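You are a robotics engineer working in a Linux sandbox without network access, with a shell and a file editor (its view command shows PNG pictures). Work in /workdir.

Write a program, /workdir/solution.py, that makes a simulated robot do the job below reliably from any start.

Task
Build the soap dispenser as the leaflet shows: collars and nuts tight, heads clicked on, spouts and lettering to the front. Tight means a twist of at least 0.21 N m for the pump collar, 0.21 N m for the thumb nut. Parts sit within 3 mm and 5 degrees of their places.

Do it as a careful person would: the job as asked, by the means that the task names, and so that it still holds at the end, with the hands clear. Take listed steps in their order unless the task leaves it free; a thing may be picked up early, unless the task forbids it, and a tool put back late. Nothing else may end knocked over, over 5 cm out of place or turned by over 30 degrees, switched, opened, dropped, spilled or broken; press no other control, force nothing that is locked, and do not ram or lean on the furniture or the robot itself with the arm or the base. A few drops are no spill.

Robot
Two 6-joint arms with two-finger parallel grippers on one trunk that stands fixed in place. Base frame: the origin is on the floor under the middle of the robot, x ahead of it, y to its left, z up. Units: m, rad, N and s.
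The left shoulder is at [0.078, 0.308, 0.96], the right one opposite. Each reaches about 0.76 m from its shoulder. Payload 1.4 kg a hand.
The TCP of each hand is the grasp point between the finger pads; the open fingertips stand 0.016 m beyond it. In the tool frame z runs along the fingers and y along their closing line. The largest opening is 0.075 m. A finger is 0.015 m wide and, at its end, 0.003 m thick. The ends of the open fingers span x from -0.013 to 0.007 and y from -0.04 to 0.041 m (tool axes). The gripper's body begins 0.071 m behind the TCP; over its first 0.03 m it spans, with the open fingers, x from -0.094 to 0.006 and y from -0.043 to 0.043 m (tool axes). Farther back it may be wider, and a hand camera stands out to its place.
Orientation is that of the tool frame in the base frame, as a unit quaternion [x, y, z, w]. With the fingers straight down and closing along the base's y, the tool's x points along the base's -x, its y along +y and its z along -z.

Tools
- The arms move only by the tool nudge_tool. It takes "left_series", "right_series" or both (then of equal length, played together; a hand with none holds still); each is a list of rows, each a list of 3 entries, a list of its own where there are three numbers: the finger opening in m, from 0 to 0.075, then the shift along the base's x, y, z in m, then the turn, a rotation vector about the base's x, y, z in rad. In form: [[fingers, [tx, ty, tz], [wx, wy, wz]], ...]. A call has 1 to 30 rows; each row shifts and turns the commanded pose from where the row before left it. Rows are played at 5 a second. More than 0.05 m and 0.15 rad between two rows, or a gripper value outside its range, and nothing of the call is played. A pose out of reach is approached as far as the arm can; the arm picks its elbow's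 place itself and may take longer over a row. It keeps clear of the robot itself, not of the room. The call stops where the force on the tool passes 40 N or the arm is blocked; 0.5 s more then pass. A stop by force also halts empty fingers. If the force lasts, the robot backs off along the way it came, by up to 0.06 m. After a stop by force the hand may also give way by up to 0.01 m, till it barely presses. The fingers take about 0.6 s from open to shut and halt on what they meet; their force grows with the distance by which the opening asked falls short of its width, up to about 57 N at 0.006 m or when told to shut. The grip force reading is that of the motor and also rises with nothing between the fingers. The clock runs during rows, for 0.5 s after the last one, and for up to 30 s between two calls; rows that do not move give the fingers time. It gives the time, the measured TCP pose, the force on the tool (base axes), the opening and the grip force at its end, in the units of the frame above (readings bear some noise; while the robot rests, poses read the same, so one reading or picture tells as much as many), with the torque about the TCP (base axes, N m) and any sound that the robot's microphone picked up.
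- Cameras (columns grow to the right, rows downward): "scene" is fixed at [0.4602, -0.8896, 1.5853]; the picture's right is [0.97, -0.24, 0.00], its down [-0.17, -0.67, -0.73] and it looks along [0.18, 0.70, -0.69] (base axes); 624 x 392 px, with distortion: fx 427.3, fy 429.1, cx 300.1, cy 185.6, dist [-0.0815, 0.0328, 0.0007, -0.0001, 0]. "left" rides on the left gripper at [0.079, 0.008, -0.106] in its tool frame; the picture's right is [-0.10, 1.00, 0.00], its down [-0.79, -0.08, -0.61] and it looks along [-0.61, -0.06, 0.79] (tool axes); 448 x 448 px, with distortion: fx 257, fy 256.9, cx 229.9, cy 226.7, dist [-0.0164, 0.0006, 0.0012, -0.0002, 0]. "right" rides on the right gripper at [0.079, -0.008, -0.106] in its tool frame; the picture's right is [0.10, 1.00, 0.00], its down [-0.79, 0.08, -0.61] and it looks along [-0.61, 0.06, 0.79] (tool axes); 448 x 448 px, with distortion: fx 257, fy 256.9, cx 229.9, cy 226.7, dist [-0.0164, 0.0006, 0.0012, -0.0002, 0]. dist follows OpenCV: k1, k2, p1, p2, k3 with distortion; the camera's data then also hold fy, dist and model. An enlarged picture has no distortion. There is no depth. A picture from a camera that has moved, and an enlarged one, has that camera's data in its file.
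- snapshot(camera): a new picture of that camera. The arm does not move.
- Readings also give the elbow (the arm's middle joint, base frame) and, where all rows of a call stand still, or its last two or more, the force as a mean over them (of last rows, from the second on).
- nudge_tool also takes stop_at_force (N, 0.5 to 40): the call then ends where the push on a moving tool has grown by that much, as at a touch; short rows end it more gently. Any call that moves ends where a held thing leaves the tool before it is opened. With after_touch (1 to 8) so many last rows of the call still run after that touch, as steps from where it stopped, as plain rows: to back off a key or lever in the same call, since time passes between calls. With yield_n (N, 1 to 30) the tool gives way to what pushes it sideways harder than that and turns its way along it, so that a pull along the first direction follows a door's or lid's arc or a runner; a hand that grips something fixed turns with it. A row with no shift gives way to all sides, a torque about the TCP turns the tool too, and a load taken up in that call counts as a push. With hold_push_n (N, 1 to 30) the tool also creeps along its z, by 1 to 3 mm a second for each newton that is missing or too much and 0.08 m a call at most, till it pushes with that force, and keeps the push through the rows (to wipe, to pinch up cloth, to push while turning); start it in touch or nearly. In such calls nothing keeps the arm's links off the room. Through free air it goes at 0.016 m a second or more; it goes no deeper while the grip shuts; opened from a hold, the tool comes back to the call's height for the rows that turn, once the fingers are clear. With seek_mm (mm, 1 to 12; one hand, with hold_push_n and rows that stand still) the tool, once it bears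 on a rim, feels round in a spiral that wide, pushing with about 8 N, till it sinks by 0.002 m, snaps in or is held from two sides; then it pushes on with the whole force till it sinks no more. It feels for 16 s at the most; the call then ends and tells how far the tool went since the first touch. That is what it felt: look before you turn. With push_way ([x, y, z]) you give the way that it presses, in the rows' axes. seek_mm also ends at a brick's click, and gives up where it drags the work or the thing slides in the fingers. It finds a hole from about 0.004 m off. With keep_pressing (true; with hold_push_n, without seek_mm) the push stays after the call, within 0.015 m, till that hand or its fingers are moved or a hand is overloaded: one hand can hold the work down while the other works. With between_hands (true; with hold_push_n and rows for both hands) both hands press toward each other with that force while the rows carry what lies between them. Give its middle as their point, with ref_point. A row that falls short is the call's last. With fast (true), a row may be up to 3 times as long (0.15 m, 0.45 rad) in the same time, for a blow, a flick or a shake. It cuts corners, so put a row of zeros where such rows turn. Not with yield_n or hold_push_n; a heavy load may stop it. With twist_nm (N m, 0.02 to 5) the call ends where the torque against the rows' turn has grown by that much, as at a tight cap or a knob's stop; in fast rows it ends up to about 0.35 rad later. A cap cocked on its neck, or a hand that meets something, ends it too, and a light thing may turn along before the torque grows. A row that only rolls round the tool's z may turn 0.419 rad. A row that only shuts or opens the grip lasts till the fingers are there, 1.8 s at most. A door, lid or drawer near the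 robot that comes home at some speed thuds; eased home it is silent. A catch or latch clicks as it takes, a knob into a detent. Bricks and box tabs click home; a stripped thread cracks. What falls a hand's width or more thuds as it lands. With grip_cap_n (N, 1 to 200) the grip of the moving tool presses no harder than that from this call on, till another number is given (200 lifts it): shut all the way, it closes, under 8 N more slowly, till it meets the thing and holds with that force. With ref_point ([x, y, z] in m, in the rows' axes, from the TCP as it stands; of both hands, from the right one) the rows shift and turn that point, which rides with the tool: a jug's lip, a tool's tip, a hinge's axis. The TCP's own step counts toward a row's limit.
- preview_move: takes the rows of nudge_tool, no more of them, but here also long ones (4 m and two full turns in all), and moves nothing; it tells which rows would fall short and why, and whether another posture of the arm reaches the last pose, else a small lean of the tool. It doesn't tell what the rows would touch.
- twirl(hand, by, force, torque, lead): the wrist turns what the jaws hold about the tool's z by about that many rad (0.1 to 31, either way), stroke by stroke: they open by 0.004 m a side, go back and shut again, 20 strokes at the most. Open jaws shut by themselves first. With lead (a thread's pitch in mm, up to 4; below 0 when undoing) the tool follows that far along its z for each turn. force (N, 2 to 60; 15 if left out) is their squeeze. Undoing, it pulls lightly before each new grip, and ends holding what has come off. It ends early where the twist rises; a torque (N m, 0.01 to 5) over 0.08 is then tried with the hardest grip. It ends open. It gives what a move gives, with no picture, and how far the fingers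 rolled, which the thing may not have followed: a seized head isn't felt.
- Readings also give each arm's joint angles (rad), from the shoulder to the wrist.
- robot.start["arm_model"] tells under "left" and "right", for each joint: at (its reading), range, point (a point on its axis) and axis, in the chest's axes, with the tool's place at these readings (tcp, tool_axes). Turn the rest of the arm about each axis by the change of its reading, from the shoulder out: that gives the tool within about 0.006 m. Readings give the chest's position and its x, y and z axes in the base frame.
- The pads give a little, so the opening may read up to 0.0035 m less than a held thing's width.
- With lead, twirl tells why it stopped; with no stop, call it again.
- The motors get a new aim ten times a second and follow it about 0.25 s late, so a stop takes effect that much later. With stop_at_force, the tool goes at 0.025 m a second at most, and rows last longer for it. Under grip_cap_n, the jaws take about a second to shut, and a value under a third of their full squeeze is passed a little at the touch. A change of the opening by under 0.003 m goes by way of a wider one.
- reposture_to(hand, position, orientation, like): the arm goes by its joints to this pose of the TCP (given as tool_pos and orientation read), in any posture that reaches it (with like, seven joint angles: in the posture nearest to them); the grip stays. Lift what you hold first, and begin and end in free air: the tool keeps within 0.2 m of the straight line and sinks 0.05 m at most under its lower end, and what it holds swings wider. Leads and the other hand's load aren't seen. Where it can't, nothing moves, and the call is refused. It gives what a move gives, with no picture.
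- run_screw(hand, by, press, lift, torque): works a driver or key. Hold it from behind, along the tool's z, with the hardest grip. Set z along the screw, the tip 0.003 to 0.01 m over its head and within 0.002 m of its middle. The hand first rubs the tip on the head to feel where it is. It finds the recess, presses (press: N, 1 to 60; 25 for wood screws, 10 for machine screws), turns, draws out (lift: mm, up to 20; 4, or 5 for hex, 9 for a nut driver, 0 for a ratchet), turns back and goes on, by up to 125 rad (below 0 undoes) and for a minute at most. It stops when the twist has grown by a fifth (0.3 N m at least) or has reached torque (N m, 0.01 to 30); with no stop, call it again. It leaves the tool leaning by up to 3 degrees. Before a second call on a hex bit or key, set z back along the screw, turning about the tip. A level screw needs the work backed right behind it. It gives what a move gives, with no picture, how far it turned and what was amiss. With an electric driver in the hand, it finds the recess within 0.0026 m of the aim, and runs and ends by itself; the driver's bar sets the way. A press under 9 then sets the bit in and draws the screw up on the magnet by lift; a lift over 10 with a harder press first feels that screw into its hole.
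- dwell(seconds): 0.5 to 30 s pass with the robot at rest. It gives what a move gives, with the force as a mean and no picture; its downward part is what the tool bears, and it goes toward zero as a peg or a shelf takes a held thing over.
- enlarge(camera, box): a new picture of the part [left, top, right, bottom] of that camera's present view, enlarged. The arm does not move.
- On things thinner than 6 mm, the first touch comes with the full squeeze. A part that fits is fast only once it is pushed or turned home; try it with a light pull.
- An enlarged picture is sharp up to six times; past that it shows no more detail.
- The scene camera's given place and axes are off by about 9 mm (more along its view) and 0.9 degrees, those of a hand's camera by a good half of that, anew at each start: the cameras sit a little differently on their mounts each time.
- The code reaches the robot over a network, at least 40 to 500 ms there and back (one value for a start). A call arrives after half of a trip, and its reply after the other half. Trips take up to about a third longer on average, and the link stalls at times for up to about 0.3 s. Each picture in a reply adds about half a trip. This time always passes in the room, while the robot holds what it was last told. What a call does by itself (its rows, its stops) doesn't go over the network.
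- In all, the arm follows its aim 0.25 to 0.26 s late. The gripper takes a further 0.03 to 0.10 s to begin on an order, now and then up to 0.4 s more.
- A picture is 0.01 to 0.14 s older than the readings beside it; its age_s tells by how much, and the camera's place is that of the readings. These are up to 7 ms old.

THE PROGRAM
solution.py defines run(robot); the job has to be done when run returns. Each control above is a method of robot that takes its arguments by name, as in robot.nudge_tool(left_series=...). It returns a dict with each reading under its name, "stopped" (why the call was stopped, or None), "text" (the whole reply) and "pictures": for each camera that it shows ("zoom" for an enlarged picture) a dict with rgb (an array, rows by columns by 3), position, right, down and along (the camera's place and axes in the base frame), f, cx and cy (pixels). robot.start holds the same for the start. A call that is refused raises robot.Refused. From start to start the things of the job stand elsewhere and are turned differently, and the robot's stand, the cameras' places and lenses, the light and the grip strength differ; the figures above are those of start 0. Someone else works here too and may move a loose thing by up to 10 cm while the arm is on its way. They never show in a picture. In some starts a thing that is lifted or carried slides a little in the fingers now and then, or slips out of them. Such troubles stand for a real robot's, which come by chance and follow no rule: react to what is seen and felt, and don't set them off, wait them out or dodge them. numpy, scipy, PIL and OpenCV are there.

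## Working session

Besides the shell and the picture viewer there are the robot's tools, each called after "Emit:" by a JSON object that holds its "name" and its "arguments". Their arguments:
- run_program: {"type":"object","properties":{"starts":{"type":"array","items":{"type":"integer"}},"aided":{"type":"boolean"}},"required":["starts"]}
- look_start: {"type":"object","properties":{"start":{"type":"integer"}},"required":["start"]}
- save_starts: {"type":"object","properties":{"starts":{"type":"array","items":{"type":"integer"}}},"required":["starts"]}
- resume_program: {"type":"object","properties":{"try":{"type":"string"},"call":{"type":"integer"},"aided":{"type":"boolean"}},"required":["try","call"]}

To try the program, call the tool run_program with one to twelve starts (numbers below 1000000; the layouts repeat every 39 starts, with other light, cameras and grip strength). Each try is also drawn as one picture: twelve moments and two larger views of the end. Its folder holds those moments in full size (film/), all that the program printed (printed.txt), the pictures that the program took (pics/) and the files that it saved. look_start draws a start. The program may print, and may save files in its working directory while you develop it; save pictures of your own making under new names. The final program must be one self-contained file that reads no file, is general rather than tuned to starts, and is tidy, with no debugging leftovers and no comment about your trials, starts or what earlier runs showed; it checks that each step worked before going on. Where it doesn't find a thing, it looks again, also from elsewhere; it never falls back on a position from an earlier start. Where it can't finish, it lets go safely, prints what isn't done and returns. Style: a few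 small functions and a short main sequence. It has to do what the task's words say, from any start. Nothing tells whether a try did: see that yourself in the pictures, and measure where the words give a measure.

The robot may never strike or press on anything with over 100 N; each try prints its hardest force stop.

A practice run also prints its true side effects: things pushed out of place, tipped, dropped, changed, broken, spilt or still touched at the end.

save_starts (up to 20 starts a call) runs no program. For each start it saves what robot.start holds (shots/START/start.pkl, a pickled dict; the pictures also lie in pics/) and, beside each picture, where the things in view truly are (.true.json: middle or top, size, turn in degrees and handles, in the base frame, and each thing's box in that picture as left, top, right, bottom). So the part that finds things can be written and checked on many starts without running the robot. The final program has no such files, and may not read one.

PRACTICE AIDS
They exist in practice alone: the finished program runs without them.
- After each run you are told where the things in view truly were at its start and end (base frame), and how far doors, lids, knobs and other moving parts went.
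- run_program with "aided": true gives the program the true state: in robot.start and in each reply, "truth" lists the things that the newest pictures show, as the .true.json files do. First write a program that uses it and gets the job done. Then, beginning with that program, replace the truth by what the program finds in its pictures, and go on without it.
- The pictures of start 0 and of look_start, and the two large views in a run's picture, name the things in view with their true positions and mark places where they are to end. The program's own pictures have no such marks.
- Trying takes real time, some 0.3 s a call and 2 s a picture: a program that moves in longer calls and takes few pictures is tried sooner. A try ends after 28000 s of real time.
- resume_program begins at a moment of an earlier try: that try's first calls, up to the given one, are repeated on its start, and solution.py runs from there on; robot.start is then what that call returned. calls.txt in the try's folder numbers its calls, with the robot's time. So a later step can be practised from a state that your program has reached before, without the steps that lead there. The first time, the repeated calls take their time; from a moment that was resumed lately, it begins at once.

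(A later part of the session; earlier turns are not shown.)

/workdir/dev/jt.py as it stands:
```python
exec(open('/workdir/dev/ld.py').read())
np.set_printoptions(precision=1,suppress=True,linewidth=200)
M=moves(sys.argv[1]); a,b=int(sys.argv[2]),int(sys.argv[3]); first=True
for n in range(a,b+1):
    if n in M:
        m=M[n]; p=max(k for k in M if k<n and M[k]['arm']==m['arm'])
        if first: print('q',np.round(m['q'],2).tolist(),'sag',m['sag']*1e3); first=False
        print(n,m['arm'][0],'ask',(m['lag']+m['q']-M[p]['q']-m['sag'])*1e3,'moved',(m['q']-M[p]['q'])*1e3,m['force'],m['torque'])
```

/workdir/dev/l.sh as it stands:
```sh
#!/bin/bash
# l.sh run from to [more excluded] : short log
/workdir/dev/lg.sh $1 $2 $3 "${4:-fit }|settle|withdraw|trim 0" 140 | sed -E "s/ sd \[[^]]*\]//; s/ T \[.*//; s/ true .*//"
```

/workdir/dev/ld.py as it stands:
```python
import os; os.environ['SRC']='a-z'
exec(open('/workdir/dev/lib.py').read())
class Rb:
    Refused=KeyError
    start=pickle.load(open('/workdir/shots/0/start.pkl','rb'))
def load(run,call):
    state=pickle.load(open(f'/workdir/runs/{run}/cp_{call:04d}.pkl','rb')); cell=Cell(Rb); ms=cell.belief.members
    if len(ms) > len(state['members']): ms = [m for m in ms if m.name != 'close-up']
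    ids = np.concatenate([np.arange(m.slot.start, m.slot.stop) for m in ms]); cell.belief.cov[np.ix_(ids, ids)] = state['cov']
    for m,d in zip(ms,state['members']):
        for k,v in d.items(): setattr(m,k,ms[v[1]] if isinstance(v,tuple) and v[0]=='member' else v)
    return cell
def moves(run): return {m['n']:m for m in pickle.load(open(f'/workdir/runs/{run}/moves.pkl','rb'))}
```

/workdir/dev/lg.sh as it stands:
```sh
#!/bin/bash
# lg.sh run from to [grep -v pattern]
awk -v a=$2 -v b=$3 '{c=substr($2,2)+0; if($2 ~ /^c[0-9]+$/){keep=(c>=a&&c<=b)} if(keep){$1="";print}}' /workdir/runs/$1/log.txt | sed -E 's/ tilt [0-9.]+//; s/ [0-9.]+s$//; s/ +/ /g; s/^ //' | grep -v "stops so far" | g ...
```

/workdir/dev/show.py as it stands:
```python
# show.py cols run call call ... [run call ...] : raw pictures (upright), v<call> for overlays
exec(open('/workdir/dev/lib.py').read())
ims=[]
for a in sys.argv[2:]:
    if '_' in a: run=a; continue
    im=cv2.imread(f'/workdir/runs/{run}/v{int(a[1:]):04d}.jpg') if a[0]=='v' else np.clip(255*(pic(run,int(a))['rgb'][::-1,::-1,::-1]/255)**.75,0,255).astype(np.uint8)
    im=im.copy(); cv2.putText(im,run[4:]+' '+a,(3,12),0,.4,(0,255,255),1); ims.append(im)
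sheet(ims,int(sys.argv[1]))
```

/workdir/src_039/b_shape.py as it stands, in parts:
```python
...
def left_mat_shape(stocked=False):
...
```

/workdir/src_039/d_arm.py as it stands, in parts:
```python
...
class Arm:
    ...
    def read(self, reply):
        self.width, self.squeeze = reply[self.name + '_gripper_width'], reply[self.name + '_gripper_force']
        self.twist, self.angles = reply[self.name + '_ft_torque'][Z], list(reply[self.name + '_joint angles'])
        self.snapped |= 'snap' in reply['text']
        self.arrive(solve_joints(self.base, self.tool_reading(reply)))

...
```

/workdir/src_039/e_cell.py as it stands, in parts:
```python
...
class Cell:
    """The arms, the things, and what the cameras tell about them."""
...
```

```bash
cd /workdir; cat src/b_shape.py
```

```text
# ---------------------------------------------------------------- models of things (given in mm)

def circle(radius, z, x=0., y=0., count=40):
    t = np.linspace(0, 2 * np.pi, count, endpoint=False)
    return np.c_[x + radius * np.cos(t), y + radius * np.sin(t), np.full(count, z)]


def oblong(xs, ys, z, radius=0.):
    corners = np.array([[xs[1], ys[1]], [xs[0], ys[1]], [xs[0], ys[0]], [xs[1], ys[0]]])
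    centres = corners - radius * np.array([[1, 1], [-1, 1], [-1, -1], [1, -1]])
    t = (np.arange(4)[:, None] + np.linspace(0, 1, 5 if radius else 1)) * np.pi / 2
    flat = (centres[:, None] + radius * np.stack([np.cos(t), np.sin(t)], 2)).reshape(-1, 2)
    return np.c_[flat, np.full(len(flat), z)]


def about(middle, half):
    return middle - half, middle + half


class Shape:
    """Convex solids, whose outlines show as edges, and creases drawn on them."""

    def __init__(self, colour=None, turns=1):
        self.colour, self.turns = colour, [turn(Z, 2 * np.pi * k / turns) for k in range(turns)]
        self.points, self.creases, self.solids = np.zeros((0, 3)), np.zeros((0, 2), int), []
        self.blocks, self.cloud, self.core = np.zeros((0, 7)), np.zeros((0, 3)), np.zeros((0, 3))
        self.rests, self.grips = [np.eye(4)], []

    def add(self, points):
        self.points = np.r_[self.points, np.asarray(points) * MM]
        return np.arange(len(self.points) - len(points), len(self.points))

    def crease(self, points, closed=True):
        ids = self.add(points)
        self.creases = np.r_[self.creases, np.c_[ids, np.roll(ids, -1)][:len(ids) if closed else -1]]
        return self

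    def solid(self, *parts, rounding=0., outlined=True):
        """Adds the hull of these points, a rounded block around it, and points all over and well inside it."""
        ids = self.add(np.concatenate(parts))
        planes = np.unique(ConvexHull(self.points[ids]).equations.round(6), axis=0)
        self.solids.append((ids, planes, outlined))
        low, high = self.points[ids].min(0), self.points[ids].max(0)
        self.blocks = np.r_[self.blocks, [[*(low + high) / 2, *(high - low) / 2, rounding * MM]]]
        grid = np.array(list(itertools.product(*(np.linspace(a, b, min(int((b - a) / .014) + 3, 21))
                                                 for a, b in zip(low, high)))))
        grid = grid[(grid @ planes[:, :3].T + planes[:, 3]).max(1) < 2 * MM]
        self.cloud = np.r_[self.cloud, grid]
        some = np.random.default_rng(0).choice(grid, int(2.5 * len(grid) ** .45))
        self.core = np.r_[self.core, some + np.clip((low + high) / 2 - some, -.005, .005) * .6]
        return self

    def box(self, xs, ys, zs, radius=0.):
        low, high = (oblong(xs, ys, z, radius) for z in zs)
        if not radius:
            for edge in zip(low, high):
                self.crease(edge, closed=False)
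        return self.solid(low, high, rounding=radius).crease(high).crease(low)

    def lathe(self, *profile, x=0., y=0., rims=()):
        """A convex turned solid through (radius, z) points; rims lists the points that show as creases."""
        for i in rims:
            self.crease(circle(*profile[i], x, y))
        return self.solid(*(circle(*point, x, y) for point in profile), rounding=max(profile)[0])

    def pipe(self, start, end, radius):
        ring = circle(radius, 0, count=16)
        ring = ring[:, :1] * [0, 1, 0] + ring[:, 1:2] * np.cross(unit(np.subtract(end, start)), [0, 1, 0])
        return self.solid(start + ring, end + ring)

    def middle(self):
        return (self.points.min(0) + self.points.max(0)) / 2

    def resting(self, *leans):
        """Sets the ways to rest on a floor, each as a turn about the thing's own z and a tilt, in degrees."""
        self.rests = []
        for spin, tilt in leans:
            T = turn(Y, tilt * DEG) @ turn(Z, spin * DEG) @ shift(-self.middle())
            self.rests.append(shift(0, 0, -apply(T, self.points)[:, Z].min()) @ T)
        return self

    def held(self, point, width, yaws, pitches, *traits, shallow=0, **named):
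        """Adds grips that pinch the thing about this point, or a little short of it."""
        for yaw, pitch in itertools.product(yaws, pitches):
            tool = hand_at(np.array(point) * MM, yaw * DEG, pitch * DEG) @ shift(-PINCH - shallow * MM * UP)
            balls = hand_balls(width * MM + .006)
            if (self.distance(apply(tool, balls[:, :3])) > balls[:, 3]).all():
                self.grips.append(Grip(tool, width * MM, *traits, **named))
        return self

    def distance(self, points):
        centres, halves, rounding = self.blocks[:, :3], self.blocks[:, 3:6], self.blocks[:, 6]
        outside = lambda a, b: np.hypot(np.maximum(a, 0), np.maximum(b, 0)) + np.minimum(np.maximum(a, b), 0)
        x, y, z = np.moveaxis(abs(points[..., None, :] - centres) - halves, -1, 0)
        return outside(outside(x + rounding, y + rounding) - rounding, z).min(-1)

    def hides(self, points, eye, grow):
        """Which of these points cannot be seen from the eye when the solids are grown."""
        hidden, rays = np.zeros(len(points), bool), unit(points - eye)
        middles, radii = self.blocks[:, :3] - eye, np.linalg.norm(self.blocks[:, 3:6], axis=1) + .003
        grazed = (middles ** 2).sum(1) - (rays @ middles.T) ** 2 < radii ** 2
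        for k in np.flatnonzero(grazed.any(0)):
            near, planes = grazed[:, k], self.solids[k][1]
            at_point = points[near] @ planes[:, :3].T + planes[:, 3] - grow
            at_eye = planes[:, :3] @ eye + planes[:, 3] - grow
            crossing = at_point / (at_point - at_eye + 1e-12)
            enters = np.where(at_point > 0, np.where(at_eye > 0, 2, crossing), 0).max(1)
            leaves = np.where((at_eye > 0) & (at_point <= 0), crossing, 1).min(1)
            hidden[near] |= enters < leaves
        return hidden


# ---------------------------------------------------------------- the hand

# play widens the miss that a grip allows; spin is how far the thing may turn about its axis as it is lifted
Grip = collections.namedtuple('Grip', 'tool width cost play spin', defaults=(0., 1., 0.))
LAST_RESORT = 2.5
WIDEST = .075
PINCH = np.array([-1, 0, 9]) * MM     # the spot on the pads that meets a part
FINGERTIP = np.array([1, 0, 16]) * MM
FINGER_EDGE = np.array([(-59.7, 2.9, -47), (-17.2, .1, .1), (-4.2, 0, 14.2), (6, .1, 14.9), (6.4, 2.8, 16),
                        (6.6, 7.8, -12.6), (6.6, 15.8, -31.9)])
FINGER_BALLS = np.array([(5, 14.5, 1.5), (-3, 13, 1.5), (4.5, 6, 2), (-9, 6, 2), (4, -3, 2.5), (-6, -3, 2.5),
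                         (-17, -3, 2), (3, -13, 4), (-11, -13, 4), (-26, -13, 3), (0, -30, 6), (-18, -30, 6),
                         (-40, -30, 5), (-52, -40, 7), *((x, -54, 10) for x in (-3, -24, -45, -65)), (-82, -60, 10)])
BODY_BALLS = np.array([(x, y, -93, 23) for x in (-72, -44, -16) for y in (-21, 21)] + [
    (x, y, -78, 10) for x, ys in ((-87, range(-36, 37, 12)), (-66, (-36, 36)), (-44, (-36, 36))) for y in ys] + [
    (-44, 0, -130, 36), (-44, 0, -170, 40), (-44, 0, -225, 40), (20, 0, -125, 12), (55, 0, -120, 12), (86, 0, -114, 24)])


@functools.lru_cache(None)
def hand_shape(opening):
    """The hand as its camera sees it, at an opening in mm."""
    shape = Shape()
    tip = [(-4.2, 0, 14.2), (6.4, 0, 16), (6.4, 2.8, 16), (-17.2, 0, 0)]
    neck = [(6.6, 0, -12.6), (6.6, 7.8, -12.6), (-28.6, 0, -12.6)]
    root = [(6.6, 0, -56), (6.6, 27, -56), (-68, 2, -56), (-68, 20, -56)]
    for side in 1, -1:
        edge, *rings = ((np.array(ring) + [0, opening / 2, 0]) * [1, side, 1] for ring in (FINGER_EDGE, tip, neck, root))
        shape.crease(edge, closed=False).solid(*rings[:2], outlined=False).solid(*rings[1:], outlined=False)
    return shape.solid(*(oblong((-94, 10), (-70, 70), z) for z in (-60, -75)), outlined=False)


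@functools.lru_cache(None)
def limb_shapes(margin):
    """Boxes around the forearm and around the hand's body, grown by a margin in mm."""
    def boxes(*spans):
        shape = Shape()
        for span in spans:
            shape.box(*(np.array(span) + [-margin, margin]))
        return shape
    return (boxes([(-40, 285), (-45, 45), (-40, 100)]),
            boxes([(-95, 10), (-46, 46), (-115, margin / 2 - 71)], [(-85, 0), (-42, 42), (-270, -115)],
                  [(0, 112), (-30, 30), (-145, -90)]))


def hand_balls(opening):
    """Spheres (x, y, z, radius) that fill the hand."""
    x, z, radius = FINGER_BALLS.T * MM
    return np.concatenate([np.c_[x, side * (opening / 2 + radius), z, radius] for side in (1, -1)] + [BODY_BALLS * MM])


# ---------------------------------------------------------------- the kit

AROUND, SQUARE, STEEP = range(0, 360, 15), range(0, 360, 90), (8, 15, 22, 30, 38, 46)
ROWS = {'green': 68, 'purple': 0, 'orange': -68}
POSTS = 124, -124


def bracket_shape():
    shape = Shape('grey').box((-43, 28), (-138, 138), (0, 26), 5).box((28, 30.9), (-100, 100), (0, 74.3))
    for y in ROWS.values():
        shape.crease(oblong(about(0, 21.7), about(y, 24.8), 26)).crease(oblong(about(-34, 2.65), about(y, 22.9), 26))
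    for y in POSTS:
        shape.lathe((7, 26), (7, 113.8), y=y, rims=[1]).lathe((3.8, 113.8), (3.8, 135.3), (3.1, 136), y=y)
        shape.crease(circle(3.5, 28, 59.7, np.sign(y) * 34, 16)[:, ::-1])
    for y in POSTS:
        shape.held((0, y, 62), 14, range(0, 360, 20), (25, 38, 50, 62), play=1.5)
    return shape


def plate_shape(colour):
    shape = Shape(colour).box((-1.95, 1.95), (-21.9, 21.9), (0, 29.9)).resting((0, 90), (180, 90))
    return shape.held((0, 0, 24), 44, (0,), STEEP).held((0, 0, 24), 4, (90, 270), STEEP, 1.2)


def refill_shape(colour):
    rings = [oblong(about(0, 16.1 + 5 * np.sin(t)), about(0, 19.1 + 5 * np.sin(t)), z, 5 * np.sin(t) + .01)
             for t in np.linspace(0, np.pi / 2, 4) for z in (5 - 5 * np.cos(t), 104 + 5 * np.cos(t))]
    shape = Shape(colour, 2).solid(*rings, rounding=5).lathe((11.4, 109), (11.4, 123), (10.9, 124))
    shape.crease(circle(8.5, 124)).resting((0, 0), (0, 90), (90, 90))
    for width, yaws in (48, (0, 180)), (42, (90, 270)):
        for z, cost in (88, 0), (62, .2), (30, .8):
            shape.held((0, 0, z), width, yaws, range(-180, 180, 12), cost, 2)
        for z in 12, 26, 62, 96:
            shape.held((0, 0, z), width, yaws, range(-180, 180, 6), LAST_RESORT, 1.5, shallow=7)
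    shape.held((0, 0, 119), 23, AROUND, (-50, -35, -20, 5, 75, 90, 105, 120), LAST_RESORT, spin=12 * DEG)
    return shape.held((0, 0, 119), 23, AROUND, (20, 35, 50, 62), 1, spin=12 * DEG)


def insert_shape():
    shape = Shape('grey', 24).lathe((2.55, 0), (2.55, 73)).lathe((2.55, 73), (7.5, 83), (7.5, 113))
    shape.lathe((11.6, 113), (11.6, 115), rims=[1]).lathe((6.45, 115), (6.45, 129.8), (5.5, 130.8))
    shape.lathe((3.95, 130.8), (3.95, 138.2), (3.2, 139)).resting((0, 85.4))
    shape.held((0, 0, 126.5), 13, (0,), (62, 70), LAST_RESORT)
    for yaw, way in (0, 1), (180, -1):
        shape.held((0, 0, 98), 15, (yaw,), way * np.arange(45, 126, 20), LAST_RESORT, 1.5, shallow=2)
    return shape.held((0, 0, 126.5), 13, AROUND, (22, 30, 38, 46, 54))


def collar_shape():
    shape = Shape('black', 24).lathe((15.5, 0), (15.5, 14.2), (14.5, 17), rims=[2]).crease(circle(7.15, 17))
    return shape.held((0, 0, 11), 31, AROUND, STEEP)


def with_bar(shape, z):
    shape.box((-23, 23), (-138, 138), (z, z + 8), 6)
    for radius, ys in (17.1, ROWS.values()), (4.55, POSTS):
        for y in ys:
            shape.crease(circle(radius, z + 8, y=y))
    return shape


def bar_shape():
    return with_bar(Shape('grey', 2), 0).held((0, 0, 6), 46, (90, 270), STEEP).held((0, 0, 9), 46, (90, 270), STEEP, 1.5)


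def nut_shape():
    shape = Shape('gold', 24).lathe((13.9, 4.1), (13.9, 13.3), (13, 14.2), rims=[2]).crease(circle(4.3, 14.2))
    shape.lathe((7.2, 0), (7.2, 4.1))
    return shape.held((0, 0, 10.5), 28, AROUND, STEEP)


def head_shape():
    shape = Shape('grey').lathe((12, 9.6), (12, 19.1), (11, 20.2), rims=[1, 2]).lathe((6.4, 0), (6.4, 9.6))
    shape.pipe((-11, 0, 15.8), (-30, 0, 15.8), 3.8).pipe((-30, 0, 15.8), (-36, 0, 11), 3.8)
    return shape.held((0, 0, 15), 24, range(-60, 61, 15), STEEP)


def mat_shape(xs, ys, thickness):
    """A mat, which the fingers may seem to graze since its height is not known exactly."""
    shape = Shape('blue').box(xs, ys, (-thickness, 0), 10)
    shape.blocks[0, Z] -= 2.5 * MM
    return shape


def left_mat_shape(stocked=False):
    shape = mat_shape((-35, 204), (-142.4, 142.4), 8)
    blue = shape.core[shape.core[:, X] > .04]
    for y in 100, -100:
        shape.box((-29.8, 29.8), about(y, 5), (0, 8))
    for y in 90, 0, -90:
        shape.box(about(75, 7.7), about(y, 27.7), (0, 10.5), 2)
        if stocked:
            shape.box(about(75, 1.95), about(y, 21.9), (0, 29.9))
    if stocked:
        with_bar(shape, 8)
    shape.core = blue
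    return shape


def right_mat_shape():
    shape = mat_shape((-230, 29.7), (-120, 120), 7.3).box((-20, 20), (-100, 100), (106.8, 116.2), 4)
    for y in 96.2, -96.2:
        shape.box((-19.3, 19.3), about(y, 3.8), (0, 106.8))
    return shape


def room_shape(tray):
    """The table, its cluttered back and the wall, as they lie around the right mat; tray is a low thing's height."""
    shape, wall = Shape(), WALL / MM
    for xs, ys, zs in (((-280, 600), (-900, wall), (-200, -9.5)), ((55, 600), (-900, 320), (-8, 230)),
                       ((55, 600), (320, 460), (-8, tray)), ((172, 600), (320, wall), (-8, 230)),
                       ((-900, 600), (wall, wall + 70), (-200, 700))):
        shape.box(xs, ys, zs)
    return shape
```

```bash
cd /workdir; nproc; cat > dev/et.py <<'EOF'
exec(open('/workdir/dev/ld.py').read())
import json,collections
from PIL import Image
cell=Cell(Rb); SH={m.name:m.shape for m in cell.things}; SH['left mat']=left_mat_shape()
run=sys.argv[1]
F=pickle.load(open(f'runs/{run}/fits.pkl','rb')); out=[]
if len(sys.argv)>2: print(F[50].keys()); sys.exit()
calls=[int(l.split()[0]) for l in open('runs/'+run+'/calls.txt') if 'enlarge' in l]; fs=sorted(glob.glob('runs/'+run+'/pics/*_zoom.png'),key=lambda f:int(f.split('/')[-1].split('_')[0]))
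G={a:np.array(Image.open(f"runs/{run}/pics/000_{a}.png").convert('RGB'))[370:440,160:300].mean((0,1)) for a in ('left','right')}
EOF
python3 dev/et.py 039_start29 x; grep -n "fits" dev/wrap.py | head
```

```text
2
dict_keys(['pic', 'name', 'exp', 'cov', 'pose', 'good', 'screens', 'widths'])
6:DEV = dict(t=0., n=0, pic=0, fits=[], truth={}, log=[], t0=time.time())
43:    DEV['fits'].append(dict(pic=view.no, name=thing.name, exp=e, cov=cov, pose=f and f.pose, good=good, screens=[(DEV['names'].get(id(a)), b, c) for a, b, c in view.screens[:-4] + [view.screens[-2], view.screens[-1]]], widths=[s.other(arm).width, arm.width]))
95:        pickle.dump(DEV['fits'], open('fits.pkl', 'wb'))
```

```bash
cd /workdir; dev/l.sh 039_start99 700 790 | cut -c1-170 | head -70
```

```text
c702 trim 6 (3.29 -2.55 -12.70 | 0.05 0.50 0.33) -> (-0.67 -0.29 -2.62 | 0.82 1.24 0.14)
c705 SEAT collar 2 True (-0.5 0.3 20.4 | 0.3 0.1 0.0)
c709 trim 4 (1.21 0.37 -2.40 | 0.17 -0.71 -0.02) -> (0.41 -0.13 0.72 | 0.28 -0.27 0.20)
c710 SEAT collar 2 True (0.6 -0.9 16.9 | -0.2 -0.0 -0.1)
c713 trim 3 (-0.41 0.97 1.13 | 0.37 -0.23 0.14) -> (0.40 0.44 0.64 | 0.20 -0.25 0.10)
c714 SEAT collar 2 True (0.6 0.3 17.4 | 0.2 -0.1 0.1)
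c716 sink 6.4 4 True 2 moved (-1.34 -0.59 -8.47 | -0.66 0.78 0.08) F [-3.5, -3.0, 0.1]
c716 push_home
c721 sink 5.4 2 False 5 moved (0.29 0.63 -1.38 | -0.09 -0.04 -0.03) F [-4.8, -3.6, 5.5]
c723 SEAT collar 2 True (1.0 0.6 9.2 | 0.1 0.0 0.0)
c723 let_go right
c725 grip 44.2 -> 44.2 0N
c728 SEAT collar 2 True (0.0 -0.1 9.2 | 0.1 -0.1 -0.0)
c728 screw_down collar 2
c739 trim 3 (-18.52 17.75 -25.00 | 11.41 19.40 4.11) -> (-19.89 16.46 -27.70 | 12.84 18.96 1.15)
c742 trim 3 (-19.89 16.46 -27.70 | 12.84 18.96 1.15) -> (-11.00 14.42 -23.49 | 12.54 16.84 1.24)
c745 trim 3 (-11.00 14.42 -23.49 | 12.54 16.84 1.24) -> (-1.75 4.22 -19.29 | 10.35 14.83 0.82)
c745 TROUBLE in screw_down the fingers do not get around the collar 2
c745 FAILED collar 2 : the fingers do not get around the collar 2
c745 recover
c747 grip 69.3 -> 69.2 0N
c750 grip 56.2 -> 56.3 0N
c751 check_bracket
c753 screw_down collar 2
c757 TROUBLE in screw_down the collar 2 is not where it should be
c757 FAILED collar 2 : the collar 2 is not where it should be
c757 recover
c759 grip 69.4 -> 69.3 0N
c762 grip 68.3 -> 68.3 0N
c763 lose collar 2
c763 check_bracket
c765 find_again collar 2
c767 discover l collar 2 sc 0.33 tint 1.00 n 93 sur 2.2 (468.6 24.7 877.6 | -0.3 0.6 11.6)
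c767 screw_down collar 2
c774 TROUBLE in screw_down the collar 2 is not where it should be
c774 FAILED collar 2 : the collar 2 is not where it should be
c774 recover
c776 grip 69.2 -> 69.1 0N
c779 grip 75.0 -> 75.0 0N
c780 lose collar 2
c780 check_bracket
c782 find_again collar 2
c784 discover l collar 2 sc 0.32 tint 1.00 n 89 sur 2.7 (469.5 24.1 877.8 | -0.4 0.6 11.6)
c784 screw_down collar 2
```

```bash
cd /workdir; dev/l.sh 039_start99 728 776 xxx | cut -c1-150 | head -30; python3 dev/jt.py 039_start99 728 758 | cut -c1-200
```

```text
c728 fit r purple refill OK sc 0.38 tint 1.00 n 126 sur 3.7 moved (1.42 -2.01 0.14 | -0.13 -0.15 -0.28)
c728 fit r insert 2 OK sc 0.32 tint 1.00 n 62 sur 3.2 moved (-0.35 -0.24 0.49 | -0.07 0.07 -0.00)
c728 fit r collar 2 OK sc 0.39 tint 1.00 n 237 sur 1.0 moved (-0.00 -0.15 0.05 | 0.15 -0.10 -0.02)
c728 SEAT collar 2 True (0.0 -0.1 9.2 | 0.1 -0.1 -0.0)
c728 screw_down collar 2
c732 fit l collar 2 BAD sc 0.07 tint 0.83 n 260 sur 4.6 moved (0.00 0.00 0.00 | 0.00 0.00 0.00)
c733 fit l collar 2 OK sc 0.24 tint 0.87 n 224 sur 13.4 moved (11.56 -10.90 5.04 | 4.54 4.65 -2.35)
c735 fit l collar 2 BAD sc 0.03 tint 0.76 n 357 sur 9.6 moved (0.00 0.00 0.00 | 0.00 0.00 0.00)
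c736 fit l collar 2 OK sc 0.28 tint 0.94 n 328 sur 6.9 moved (10.58 -5.35 2.33 | 1.60 4.46 2.81)
c739 trim 3 (-18.52 17.75 -25.00 | 11.41 19.40 4.11) -> (-19.89 16.46 -27.70 | 12.84 18.96 1.15)
c742 trim 3 (-19.89 16.46 -27.70 | 12.84 18.96 1.15) -> (-11.00 14.42 -23.49 | 12.54 16.84 1.24)
c745 trim 3 (-11.00 14.42 -23.49 | 12.54 16.84 1.24) -> (-1.75 4.22 -19.29 | 10.35 14.83 0.82)
c745 TROUBLE in screw_down the fingers do not get around the collar 2
c745 FAILED collar 2 : the fingers do not get around the collar 2
c745 recover
c747 grip 69.3 -> 69.2 0N
c750 grip 56.2 -> 56.3 0N
c751 check_bracket
c753 fit l bracket OK sc 0.44 tint 0.64 n 564 sur 0.9 moved (0.05 -2.38 0.35 | -0.22 -0.08 -0.07)
c753 screw_down collar 2
c756 fit l collar 2 BAD sc 0.06 tint 0.29 n 369 sur 6.4 moved (0.00 0.00 0.00 | 0.00 0.00 0.00)
c757 fit l collar 2 BAD sc 0.11 tint 0.06 n 344 sur 10.8 moved (0.00 0.00 0.00 | 0.00 0.00 0.00)
c757 TROUBLE in screw_down the collar 2 is not where it should be
c757 FAILED collar 2 : the collar 2 is not where it should be
c757 recover
c759 grip 69.4 -> 69.3 0N
c762 grip 68.3 -> 68.3 0N
c763 lose collar 2
c763 check_bracket
c765 fit l bracket OK sc 0.42 tint 0.62 n 541 sur 0.3 moved (2.11 0.52 0.41 | -0.12 -0.09 0.28)
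q [-0.7, -0.18, 0.06, -0.22, 0.3, 0.64] sag [ 0.  -5.3 -0.4 -1.5  3.9  0. ]
729 r ask [-1321.5  -651.9   193.2   808.3   218.3   578.1] moved [-1315.   -639.9   168.3   797.5   204.7   562. ] [2.9, -1.5, 2.5] [-0.06, -0.01, -0.06]
730 l ask [ -940.7  1444.5 -1384.8   267.2   408.1  1714.9] moved [ -931.8  1412.4 -1336.3   131.5   396.5  1696.5] [-11.7, 9.0, -4.9] [-0.75, -0.85, 0.0]
731 l ask [ -8.9  32.1 -48.4 135.7  11.5  18.5] moved [ -0.3   7.6 -16.4   8.1   1.9   1.8] [-10.6, 9.7, -5.3] [-0.7, -0.89, 0.04]
734 l ask [ 19.9 111.6 -29.4 125.7 -20.3 -67.5] moved [ 16.2  39.8 -73.8 -25.3 -19.2 -81.1] [-12.0, 7.2, 10.4] [-0.22, -0.6, 0.05]
737 l ask [10.8 23.6 41.5 90.4 -7.1 54.6] moved [ 13.  -23.   51.1 -22.6 -19.5  31.6] [-10.8, 7.0, 3.4] [-0.31, -0.58, 0.0]
738 l ask [  1.   39.   -2.2 107.9   3.8  21.7] moved [ -6.3   2.7  -5.3  33.2 -15.2   9.6] [0.6, -1.0, 4.9] [-0.12, -0.32, 0.02]
739 l ask [ 6.1 41.7 -0.5 75.2 16.  10.6] moved [  3.9  22.5 -47.1   2.9  10.4   2.9] [-4.6, 3.2, 2.3] [-0.4, -0.56, 0.08]
740 l ask [ 2.4 18.7 44.1 76.8  7.8  3. ] moved [ -1.7 -27.2  59.9  13.7 -13.2   5.3] [0.6, -1.0, 5.0] [-0.08, -0.06, 0.06]
741 l ask [ 4.  32.7  6.7 47.2 21.1 -1.2] moved [  2.1  -1.2   0.  -31.1   6.4 -17.5] [-11.0, 7.3, -1.3] [-0.41, -0.68, 0.06]
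742 l ask [ 2.6 32.3  8.2 76.9 13.   8. ] moved [-1.7 -1.7  3.6 15.3 -7.1 12. ] [1.3, -2.6, 5.9] [-0.08, -0.17, 0.06]
743 l ask [ 3.5 31.7  9.3 58.7 21.4 -2. ] moved [  3.5 -17.2  40.6  -0.6  16.4  -9. ] [-10.9, 7.7, -1.1] [-0.32, -0.53, 0.09]
744 l ask [ 0.9 30.   7.5 35.5  4.5  2.8] moved [-1.9 -3.   9.5 25.5 -2.8  4. ] [3.7, -2.6, 6.4] [0.24, 0.19, -0.05]
745 l ask [ 1.5 29.   6.2  6.4  9.3  4.3] moved [ 1.3 -5.1  8.3 -5.7 -1.2  9.5] [-4.4, 3.5, -0.2] [-0.03, -0.02, 0.06]
747 l ask [ 0. -0.  0. -0.  0.  0.] moved [-1.6 -2.3 -2.6 -3.7 -0.8  0.8] [-1.7, 1.8, 0.4] [0.07, -0.05, -0.01]
750 r ask [-0.  0.  0. -0.  0.  0.] moved [-2.  -4.8  8.6  2.5  1.4  2.8] [0.2, -0.8, 0.5] [0.0, 0.02, 0.03]
752 l ask [  -47.5  -886.3   995.7  -365.   -222.6 -1369.8] moved [  -39.5  -868.7   979.1  -346.8  -212.2 -1357.6] [5.8, -3.0, 4.3] [0.03, 0.05, 0.1]
754 l ask [  -29.3   904.1 -1054.2   425.    349.8  1072. ] moved [ -20.4  839.9 -971.2  360.9  338.9 1060.5] [-6.5, 7.7, -3.3] [-0.1, -0.03, -0.05]
755 l ask [ -8.9  64.1 -82.9  64.2  10.8  11.5] moved [-0.5  1.5 -1.6  0.3  0.1  0.5] [-6.5, 7.7, -2.3] [-0.11, -0.06, -0.07]
```

```bash
cd /workdir; cat src/d_arm.py
```

```text
# ---------------------------------------------------------------- what is believed about poses

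class Belief:
    """A Kalman filter over the errors of all its members: arms, cameras and things."""

    def __init__(self):
        self.cov, self.members = np.zeros((0, 0)), []

    def join(self, member, size):
        member.belief, member.slot = self, slice(len(self.cov), len(self.cov) + size)
        self.cov = np.pad(self.cov, (0, size))
        self.members.append(member)

    def fade(self, slot, keep, spread):
        """Scales down what is known of some errors and adds fresh doubt to them."""
        keep = keep * np.ones(len(spread))
        self.cov[slot] *= keep[:, None]
        self.cov[:, slot] *= keep
        self.cov[slot, slot] += np.diag(np.square(spread))

    def relation(self, viewer, thing):
        """The pose of a thing in the viewer's frame, and how it changes with the errors."""
        pose = thing.pose()
        return inv(viewer.pose()) @ pose, adjoint(inv(pose)) @ (thing.twists() - viewer.twists())

    def expect(self, viewer, thing):
        pose, J = self.relation(viewer, thing)
        return pose, J @ self.cov @ J.T

    def learn(self, viewer, thing, seen, weight, pull=0):
        total = np.zeros(len(self.cov))
        for _ in range(3):
            pose, J = self.relation(viewer, thing)
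            gain = self.cov @ J.T @ np.linalg.inv(np.eye(6) + weight @ J @ self.cov @ J.T)
            step = gain @ (weight @ (log6(inv(pose) @ seen) + J @ total) + pull) - total
            total += step
            for member in self.members:
                member.correct(step[member.slot])
        self.cov -= gain @ weight @ J @ self.cov
        self.cov = (self.cov + self.cov.T) / 2


class Thing:
    """Something with a pose in the frame of its parent: the room (None), an arm or another thing."""

    def __init__(self, belief, name, shape=None):
        self.name, self.shape, self.parent, self.local = name, shape, None, None
        belief.join(self, 6)

    def put(self, parent, local, spread, pivot=None):
        self.parent, self.local = parent, local
        self.belief.fade(self.slot, 0, 0 * spread)
        self.loosen(spread, pivot)

    def loosen(self, spread, pivot=None):
        """Adds doubt, in the parent's axes and about the thing's origin or a pivot."""
        lever = adjoint(np.eye(4) if pivot is None else shift(pivot - self.local[:3, 3]))
        self.belief.cov[self.slot, self.slot] += lever * spread ** 2 @ lever.T

    def sway(self, twist):
        """Adds doubt along one shift and turn."""
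        self.belief.cov[self.slot, self.slot] += np.outer(twist, twist)

    def forget(self):
        self.parent, self.local = None, None

    def placed(self):
        return self.local is not None and (not isinstance(self.parent, Thing) or self.parent.placed())

    def outer(self):
        return self.parent.pose() if self.parent else np.eye(4)

    def pose(self):
        return self.outer() @ self.local

    def twists(self):
        J = self.parent.twists() if self.parent else np.zeros((6, len(self.belief.cov)))
        J[:, self.slot] = adjoint(self.outer() @ shift(self.local[:3, 3]))
        return J

    def correct(self, step):
        if self.local is not None:
            self.local = nudged(self.local, step)


# ---------------------------------------------------------------- one arm

FRICTION = np.array([[7.5, 3, 4.5, 12.5, 14, 13.5], [0, 2.5, 2.5, 7, 0, 0]]) * 1e-3     # rad, and rad per N m of load
SAG, SAG_GAIN = np.array([0, -4, -1, 0, 0, 0]) * 1e-3, np.array([0, .15, .15, .12, .15, 0])     # command less reading at rest
STIFFNESS = np.array([80, 80, 80, 10, 10, 10])           # N m per rad
# A joint's error is an offset, a sag under gravity, a backlash and a drift that changes as the arm moves.
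ERRORS = np.array([[0] * 6, [0, 1, 3, 7, 7, 0], [-3, -1, 0, 0, -2, -3], [0] * 6]) * 1e-3
ERROR_SPREAD = np.array([[35] * 6, [0, 1, 2, 5, 5, 0], [1.5, 1, 1, 1, 2, 2], [1.5, 1.5, 2, 4, 4, 4]]) * 1e-3


class Arm:
    def __init__(self, robot, belief, name):
        self.robot, self.name, self.side = robot, name, 1 if name == 'left' else -1
        self.base, self.lens = np.array([.06, .3 * self.side, .96]), robot.start['pictures'][name]
        gripper_grey = self.lens['rgb'][370:440, 160:300].mean((0, 1))
        self.balance = gripper_grey.mean() / gripper_grey
        belief.join(self, ERRORS.size)
        belief.fade(self.slot, 0, ERROR_SPREAD.ravel())
        self.errors, self.way, self.sag, self.held, self.snapped = ERRORS.copy(), np.zeros(6), SAG, None, False
        self.opening, self.command, self.wall = WIDEST, self.tool_reading(robot.start), np.inf
        self.q = solve_joints(self.base, self.command)
        self.read(robot.start)
        self.mount = inv(self.command) @ camera_pose(self.lens)
        self.camera, self.close_up = Thing(belief, 'camera'), Thing(belief, 'close-up')
        self.camera.put(self, self.mount, doubt(4.5, 4.5, .4, .4))

    def take(self, thing):
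        """All pictures of a thing in the camera's own hand are alike, so they share one error in depth."""
        self.held, sight = thing, apply(inv(self.camera.pose()) @ thing.pose(), thing.shape.middle())
        self.close_up.put(self.camera, np.eye(4), np.zeros(6))
        self.close_up.sway(np.r_[sight * .3 * MM / np.linalg.norm(thing.shape.points.std(0)), 0, 0, 0])

    def eye_on(self, thing):
        return self.close_up if thing is self.held else self.camera

    def tool_reading(self, reply):
        T = shift(reply[self.name + '_tool_pos'])
        T[:3, :3] = Rotation.from_quat(reply[self.name + '_orientation']).as_matrix()
        return T

    def read(self, reply):
        self.width, self.squeeze = reply[self.name + '_gripper_width'], reply[self.name + '_gripper_force']
        self.twist, self.angles = reply[self.name + '_ft_torque'][Z], list(reply[self.name + '_joint angles'])
        self.snapped |= 'snap' in reply['text']
        self.arrive(solve_joints(self.base, self.tool_reading(reply)))

    def arrive(self, q, jolt=0.):
        keep = np.exp(-np.linalg.norm(q - self.q) / .6 - jolt)
        self.q = q
        self.errors[-1] *= keep
        self.belief.fade(slice(self.slot.stop - 6, self.slot.stop), keep, ERROR_SPREAD[-1] * np.sqrt(1 - keep ** 2))

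    def causes(self, q):
        return np.array([np.ones(6), gravity_torques(joint_frames(self.base, q)), self.way, np.ones(6)])

    def error(self, q):
        return (self.errors * self.causes(q)).sum(0)

    def dead_band(self, q):
        """How far friction lets each joint trail its command."""
        return FRICTION[0] + FRICTION[1] * abs(gravity_torques(joint_frames(self.base, q)))

    def joints(self):
        return self.q + self.error(self.q)

    def frames(self):
        return joint_frames(self.base, self.joints())

    def pose(self):
        return self.frames()[-1]

    def bodies(self, margin=0):
        frames, shapes = self.frames(), (*limb_shapes(margin), hand_shape(round(self.width / MM)))
        return list(zip(shapes, frames[[2, 6, 6]]))

    def twists(self):
        J = np.zeros((6, len(self.belief.cov)))
        J[:, self.slot] = np.tile(joint_twists(self.frames(), np.zeros(3)), 4) * self.causes(self.q).ravel()
        return J

    def correct(self, step):
        self.errors += step.reshape(-1, 6)

    def wall_room(self, q):
        """How far the wrist's motors stay from the wall at one or many sets of joint angles."""
        swing, upper, fore, lean = q[..., 0], q[..., 1], q[..., 1:3].sum(-1), q[..., 1:4].sum(-1)
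        reach = SHOULDER + UPPER * np.sin(upper) + FORE * np.cos(fore) + RISE * np.sin(fore)
        sticking_out = np.maximum(reach * np.sin(swing) + .095, (reach - WRIST * np.sin(lean)) * np.sin(swing) + .08)
        return self.wall - self.base[Y] - sticking_out

    def slack(self, T):
        """How far the joints stay from their limits, and from the wall, in one or many tool poses."""
        q = solve_joints(self.base, T)
        read = q - self.errors[0]
        return np.min([np.minimum(read - LOWEST, HIGHEST - read).min(-1), q[..., 2] - LOWEST[2], 3 * self.wall_room(q)], 0)

    def send(self, commands, **options):
        """Plays commanded joint angles, one a row; rows count to four decimals."""
        rows, limit = [], np.array([.049, .148]) * (3 if options.get('fast') else 1)
        for q in commands:
            target = joint_frames(self.base, within_limits(q))[-1]
            count = int((np.linalg.norm(gap(self.command, target).reshape(2, 3), axis=1) / limit).max()) + 1
            for left in range(count, 0, -1):
                step = (gap(self.command, target) / left).round(4)
                rows.append([self.opening, *step.reshape(2, 3).tolist()])
                self.command = nudged(self.command, step)
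        for first in range(0, len(rows), 30):
            reply = self.robot.nudge_tool(**{self.name + '_series': rows[first:first + 30]}, **options)
            self.read(reply)
            if reply['stopped'] or 'out of reach' in reply['text']:
                self.command = self.tool_reading(reply)
                raise Trouble(f'the {self.name} arm was {reply["stopped"] or "sent out of reach"}')
        return reply

    def settle(self):
        """Commands the very pose that the arm is in, which also makes the command known again after a stop."""
        T = joint_frames(self.base, self.q + self.sag)[-1]
        try:
            reply = self.robot.reposture_to(hand=self.name, position=T[:3, 3].tolist(), like=self.angles,
                                            orientation=Rotation.from_matrix(T[:3, :3]).as_quat().tolist())
        except self.robot.Refused:
            self.send([self.q + self.sag] * 2)
        else:
            self.read(reply)
            self.command = self.tool_reading(reply) if reply['stopped'] else T

    def follow(self, path, pace=1., hold=2, lead=0, **options):
        """Moves along true joint angles, leading each joint by its dead band; tells which way each went last."""
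        path = np.array([self.q] + [q - self.error(q) for q in path])
        tools = [joint_frames(self.base, q)[-1] for q in path]
        steps = np.linalg.norm(np.reshape(list(map(gap, tools, tools[1:])), (-1, 2, 3)), axis=2)
        along = np.r_[0, np.cumsum((steps / [.04, .125]).max(1) / pace + 1e-6)]
        count = int(along[-1] + 1.6 * min(along[-1], 1)) + 1
        speed = np.minimum(np.minimum(.55 * np.arange(1, count + 1), .15 * np.arange(count, 0, -1) ** 1.6), 1)
        marks = np.cumsum(speed) / speed.sum() * along[-1]
        commands, anchor, way = [], self.q, np.zeros(6)
        for q in np.transpose([np.interp(marks, along, joint) for joint in path.T]):
            moves = abs(q - anchor) > .003
            way, anchor = np.where(moves, np.sign(q - anchor), way), np.where(moves, q, anchor)
            commands.append(q + self.sag + lead + self.dead_band(q) * way - self.errors[2] * (way - self.way) * abs(way))
        self.way = np.where(way, way, self.way)
        self.send(commands + commands[-1:] * hold, **options)
        return way

    def sweep(self, poses, steady=False, **options):
        """Moves through tool poses in free air, by the joints; if it is to be steady, it waits for a joint that trails."""
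        corners = [self.joints(), *solve_joints(self.base, np.array(poses))]
        way = self.follow([q for a, b in zip(corners, corners[1:]) for q in np.linspace(a, b, 7)[1:]], **options)
        aim = solve_joints(self.base, self.command)
        lag = lambda: aim - self.q - self.sag - self.dead_band(self.q) * way
        if steady and abs(lag()).max() > .04:
            self.send([aim] * 5)
        self.sag = self.sag + SAG_GAIN * np.clip(lag(), -.012, .012) * abs(way)

    def slide(self, *poses, pace=.4, **options):
        """Moves through tool poses along straight lines."""
        corners = [self.pose(), *poses]
        line = [between(a, b, share) for a, b in zip(corners, poses) for share in (.25, .5, .75, 1)]
        self.follow(solve_joints(self.base, np.array(line)), pace, **options)

    def miss(self, target, tip, above):
        """How far the tool's point tip is off a target and how the joints change that.

        With a height above the target, the miss is that of the spot where sinking would bring it down.
        """
        frames = self.frames()
        now = frames[-1] @ shift(tip)
        miss, J = gap(now, target @ shift(tip)), joint_twists(frames, now[:3, 3])
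        shear = np.eye(6) - np.outer(J[:, 1] / J[Z, 1] * [1, 1, 0, 1, 1, 1] * bool(above), np.eye(6)[Z])
        return shear @ miss + above * np.eye(6)[Z], shear @ J

    def trim(self, target, tip, allowed, above=0, tries=6):
        """Taps the sticky joints until the miss is as small as allowed; tells whether it already was."""
        urge, asked, before = np.zeros(6), np.zeros(6), self.q
        for count in range(tries):
            miss, J = self.miss(target, tip, above)
            if (abs(miss) < allowed).all():
                return count == 0
            step = least_effort(J / allowed[:, None], miss / allowed)
            moved = (self.q - before) * np.sign(asked)
            stuck, wild = (step * asked > 0) & (moved < .4 * abs(asked)), moved > 1.4 * abs(asked) + .003
            urge = np.clip(np.select([stuck, wild], [urge + .35, urge - .5], np.minimum(urge, 0)), -.6, 1)
            tap = np.sign(step) * self.dead_band(self.q) * (1.25 + urge) + np.clip(1.4 * step, -.02, .02)
            asked, before = step, self.q
            self.send(self.q + self.sag + step + np.outer([1, 0, 0], tap * (step != 0)))
            self.way = np.clip(self.way + (self.q - before) * (step != 0) / .0025, -1, 1)
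        return False

    def pushing(self, force):
        """How far the commanded joint angles must lead for the fingers to push with a force."""
        frames = self.frames()
        return force @ joint_twists(frames, apply(frames[-1], PINCH))[:3] / STIFFNESS

    def sink(self, depth, force):
        """Lowers the hand by its shoulder alone; tells whether it got so deep without pressing harder than force."""
        height, push = lambda: apply(self.pose(), PINCH)[Z], -2
        floor, self.way[1] = height() - depth, 1
        while height() > floor and push <= force:
            before, lead = height(), self.sag + self.pushing(-max(push, 0) * UP)
            lead[1] += self.dead_band(self.q)[1] + .014 + .004 * min(push, 0)
            self.send([self.q + lead] * 2)
            push = push + max(1, push / 3) if before - height() < .7 * MM else min(push, max(push - 1, -2))
        return height() <= floor

    def press(self, force):
        lead = self.sag + self.pushing(-force * UP)
        lead[1] += self.dead_band(self.q)[1]
        self.send([self.q + lead] * 2)

    def relax(self, opening):
        """Stops bearing on what the fingers hold, then opens them."""
        self.send([self.q + self.sag] * 2)
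        self.grip(opening)

    def grip(self, opening, force=200):
        self.opening = float(np.clip(opening, 0, WIDEST))
        self.send([solve_joints(self.base, self.command)], grip_cap_n=force)

    def photograph(self, points=None, margin=.01):
        """An enlarged view of these points of the room, or the whole view."""
        size = len(self.lens['rgb']) - 1
        middle, half = np.full(2, size / 2), size / 2
        if points is not None:
            seen = apply(inv(self.camera.pose()), points)
            depth = np.maximum(seen[:, 2:], .04)
            pixels = np.clip(seen[:, :2] / depth * self.lens['f'] + [self.lens['cx'], self.lens['cy']], 0, size)
            half = np.clip(np.ptp(pixels, axis=0).max() / 2 + margin * self.lens['f'] / depth.mean(), 38, half)
            middle = np.clip((pixels.min(0) + pixels.max(0)) / 2, half, size - half)
        picture = self.robot.enlarge(camera=self.name, box=np.r_[middle - half, middle + half].tolist())['pictures']['zoom']
        self.arrive(solve_joints(self.base, camera_pose(picture) @ inv(self.mount)), .03)
        return View(picture, self.balance)


def least_effort(J, miss):
    """Joint steps that remove a scaled miss, sparing the big joints and leaving alone all that it can."""
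    ease = np.array([1.5, 1.5, 1, 6, 6, 6]) * 1e-3 * max(1, abs(miss).max() / 2)
    solve = lambda free: ease * free * np.linalg.solve(
        (J * ease * free).T @ (J * ease * free) + .1 * np.eye(6), (J * ease * free).T @ miss)
    free = np.ones(6)
    for joint in 2, 0, 1, 5, 3, 4:
        trial = free * (np.arange(6) != joint)
        if abs(miss - J @ solve(trial)).max() < .7:
            free = trial
    return solve(free)
```

```bash
cd /workdir; cat > dev/t.py <<'EOF'
exec(open('/workdir/dev/ld.py').read())
M=moves('039_start99')
for n in (729,730,731,734,754,755):
    m=M[n]; print({k:(np.round(v,3).tolist() if isinstance(v,np.ndarray) and v.size<8 else v if not isinstance(v,(np.ndarray,list)) else '..') for k,v in m.items()})
EOF
python3 dev/t.py | cut -c1-700; grep -n "c730\|c754\|c755" runs/039_start99/log.txt | cut -c1-300; ls runs/039_start99/cp*; python3 dev/show.py 4 039_start99 v728 v732 v733 v735 v736 v756 v757 v767
```

```text
{'n': 729, 'arm': 'right', 'q': [-0.698, -0.184, 0.065, -0.22, 0.299, 0.645], 'lag': [-0.006, -0.017, 0.024, 0.009, 0.018, 0.016], 'sag': [0.0, -0.005, -0.0, -0.001, 0.004, 0.0], 'way': [-1.0, -1.0, 1.0, 1.0, 1.0, 1.0], 'width': 0.0442, 'squeeze': 0.0, 'force': '..', 'torque': '..', 'held': None}
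{'n': 730, 'arm': 'left', 'q': [-0.625, 1.047, -1.133, -0.202, 0.243, 1.404], 'lag': [-0.009, 0.027, -0.046, 0.132, 0.013, 0.018], 'sag': [0.0, -0.006, 0.002, -0.004, 0.001, 0.0], 'way': [-1.0, 1.0, -1.0, 1.0, 1.0, 1.0], 'width': 0.0574, 'squeeze': 2.6, 'force': '..', 'torque': '..', 'held': None}
{'n': 731, 'arm': 'left', 'q': [-0.625, 1.055, -1.15, -0.194, 0.244, 1.406], 'lag': [-0.009, 0.019, -0.03, 0.124, 0.011, 0.017], 'sag': [0.0, -0.006, 0.002, -0.004, 0.001, 0.0], 'way': [-1.0, 1.0, -1.0, 1.0, 1.0, 1.0], 'width': 0.0574, 'squeeze': 2.7, 'force': '..', 'torque': '..', 'held': None}
{'n': 734, 'arm': 'left', 'q': [-0.609, 1.094, -1.223, -0.22, 0.225, 1.325], 'lag': [0.004, 0.065, 0.045, 0.148, -0.0, 0.014], 'sag': [0.0, -0.007, 0.0, -0.003, 0.001, 0.0], 'way': [1.0, 1.0, -1.0, -1.0, -1.0, -1.0], 'width': 0.0573, 'squeeze': 1.0, 'force': '..', 'torque': '..', 'held': None}
{'n': 754, 'arm': 'left', 'q': [-0.658, 1.01, -1.098, -0.179, 0.325, 1.077], 'lag': [-0.009, 0.058, -0.083, 0.062, 0.012, 0.012], 'sag': [0.0, -0.006, -0.0, -0.003, 0.001, 0.0], 'way': [-1.0, 1.0, -1.0, 1.0, 1.0, 1.0], 'width': 0.0574, 'squeeze': 0.1, 'force': '..', 'torque': '..', 'held': None}
{'n': 755, 'arm': 'left', 'q': [-0.659, 1.012, -1.099, -0.178, 0.325, 1.077], 'lag': [-0.008, 0.056, -0.081, 0.061, 0.012, 0.011], 'sag': [0.0, -0.006, -0.0, -0.003, 0.001, 0.0], 'way': [-1.0, 1.0, -1.0, 1.0, 1.0, 1.0], 'width': 0.0574, 'squeeze': 0.0, 'force': '..', 'torque': '..', 'held': None}
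runs/039_start99/cp_0090.pkl
runs/039_start99/cp_0125.pkl
runs/039_start99/cp_0169.pkl
runs/039_start99/cp_0211.pkl
runs/039_start99/cp_0258.pkl
runs/039_start99/cp_0314.pkl
runs/039_start99/cp_0359.pkl
runs/039_start99/cp_0409.pkl
runs/039_start99/cp_0456.pkl
runs/039_start99/cp_0507.pkl
runs/039_start99/cp_0553.pkl
runs/039_start99/cp_0680.pkl
runs/039_start99/cp_0868.pkl
```

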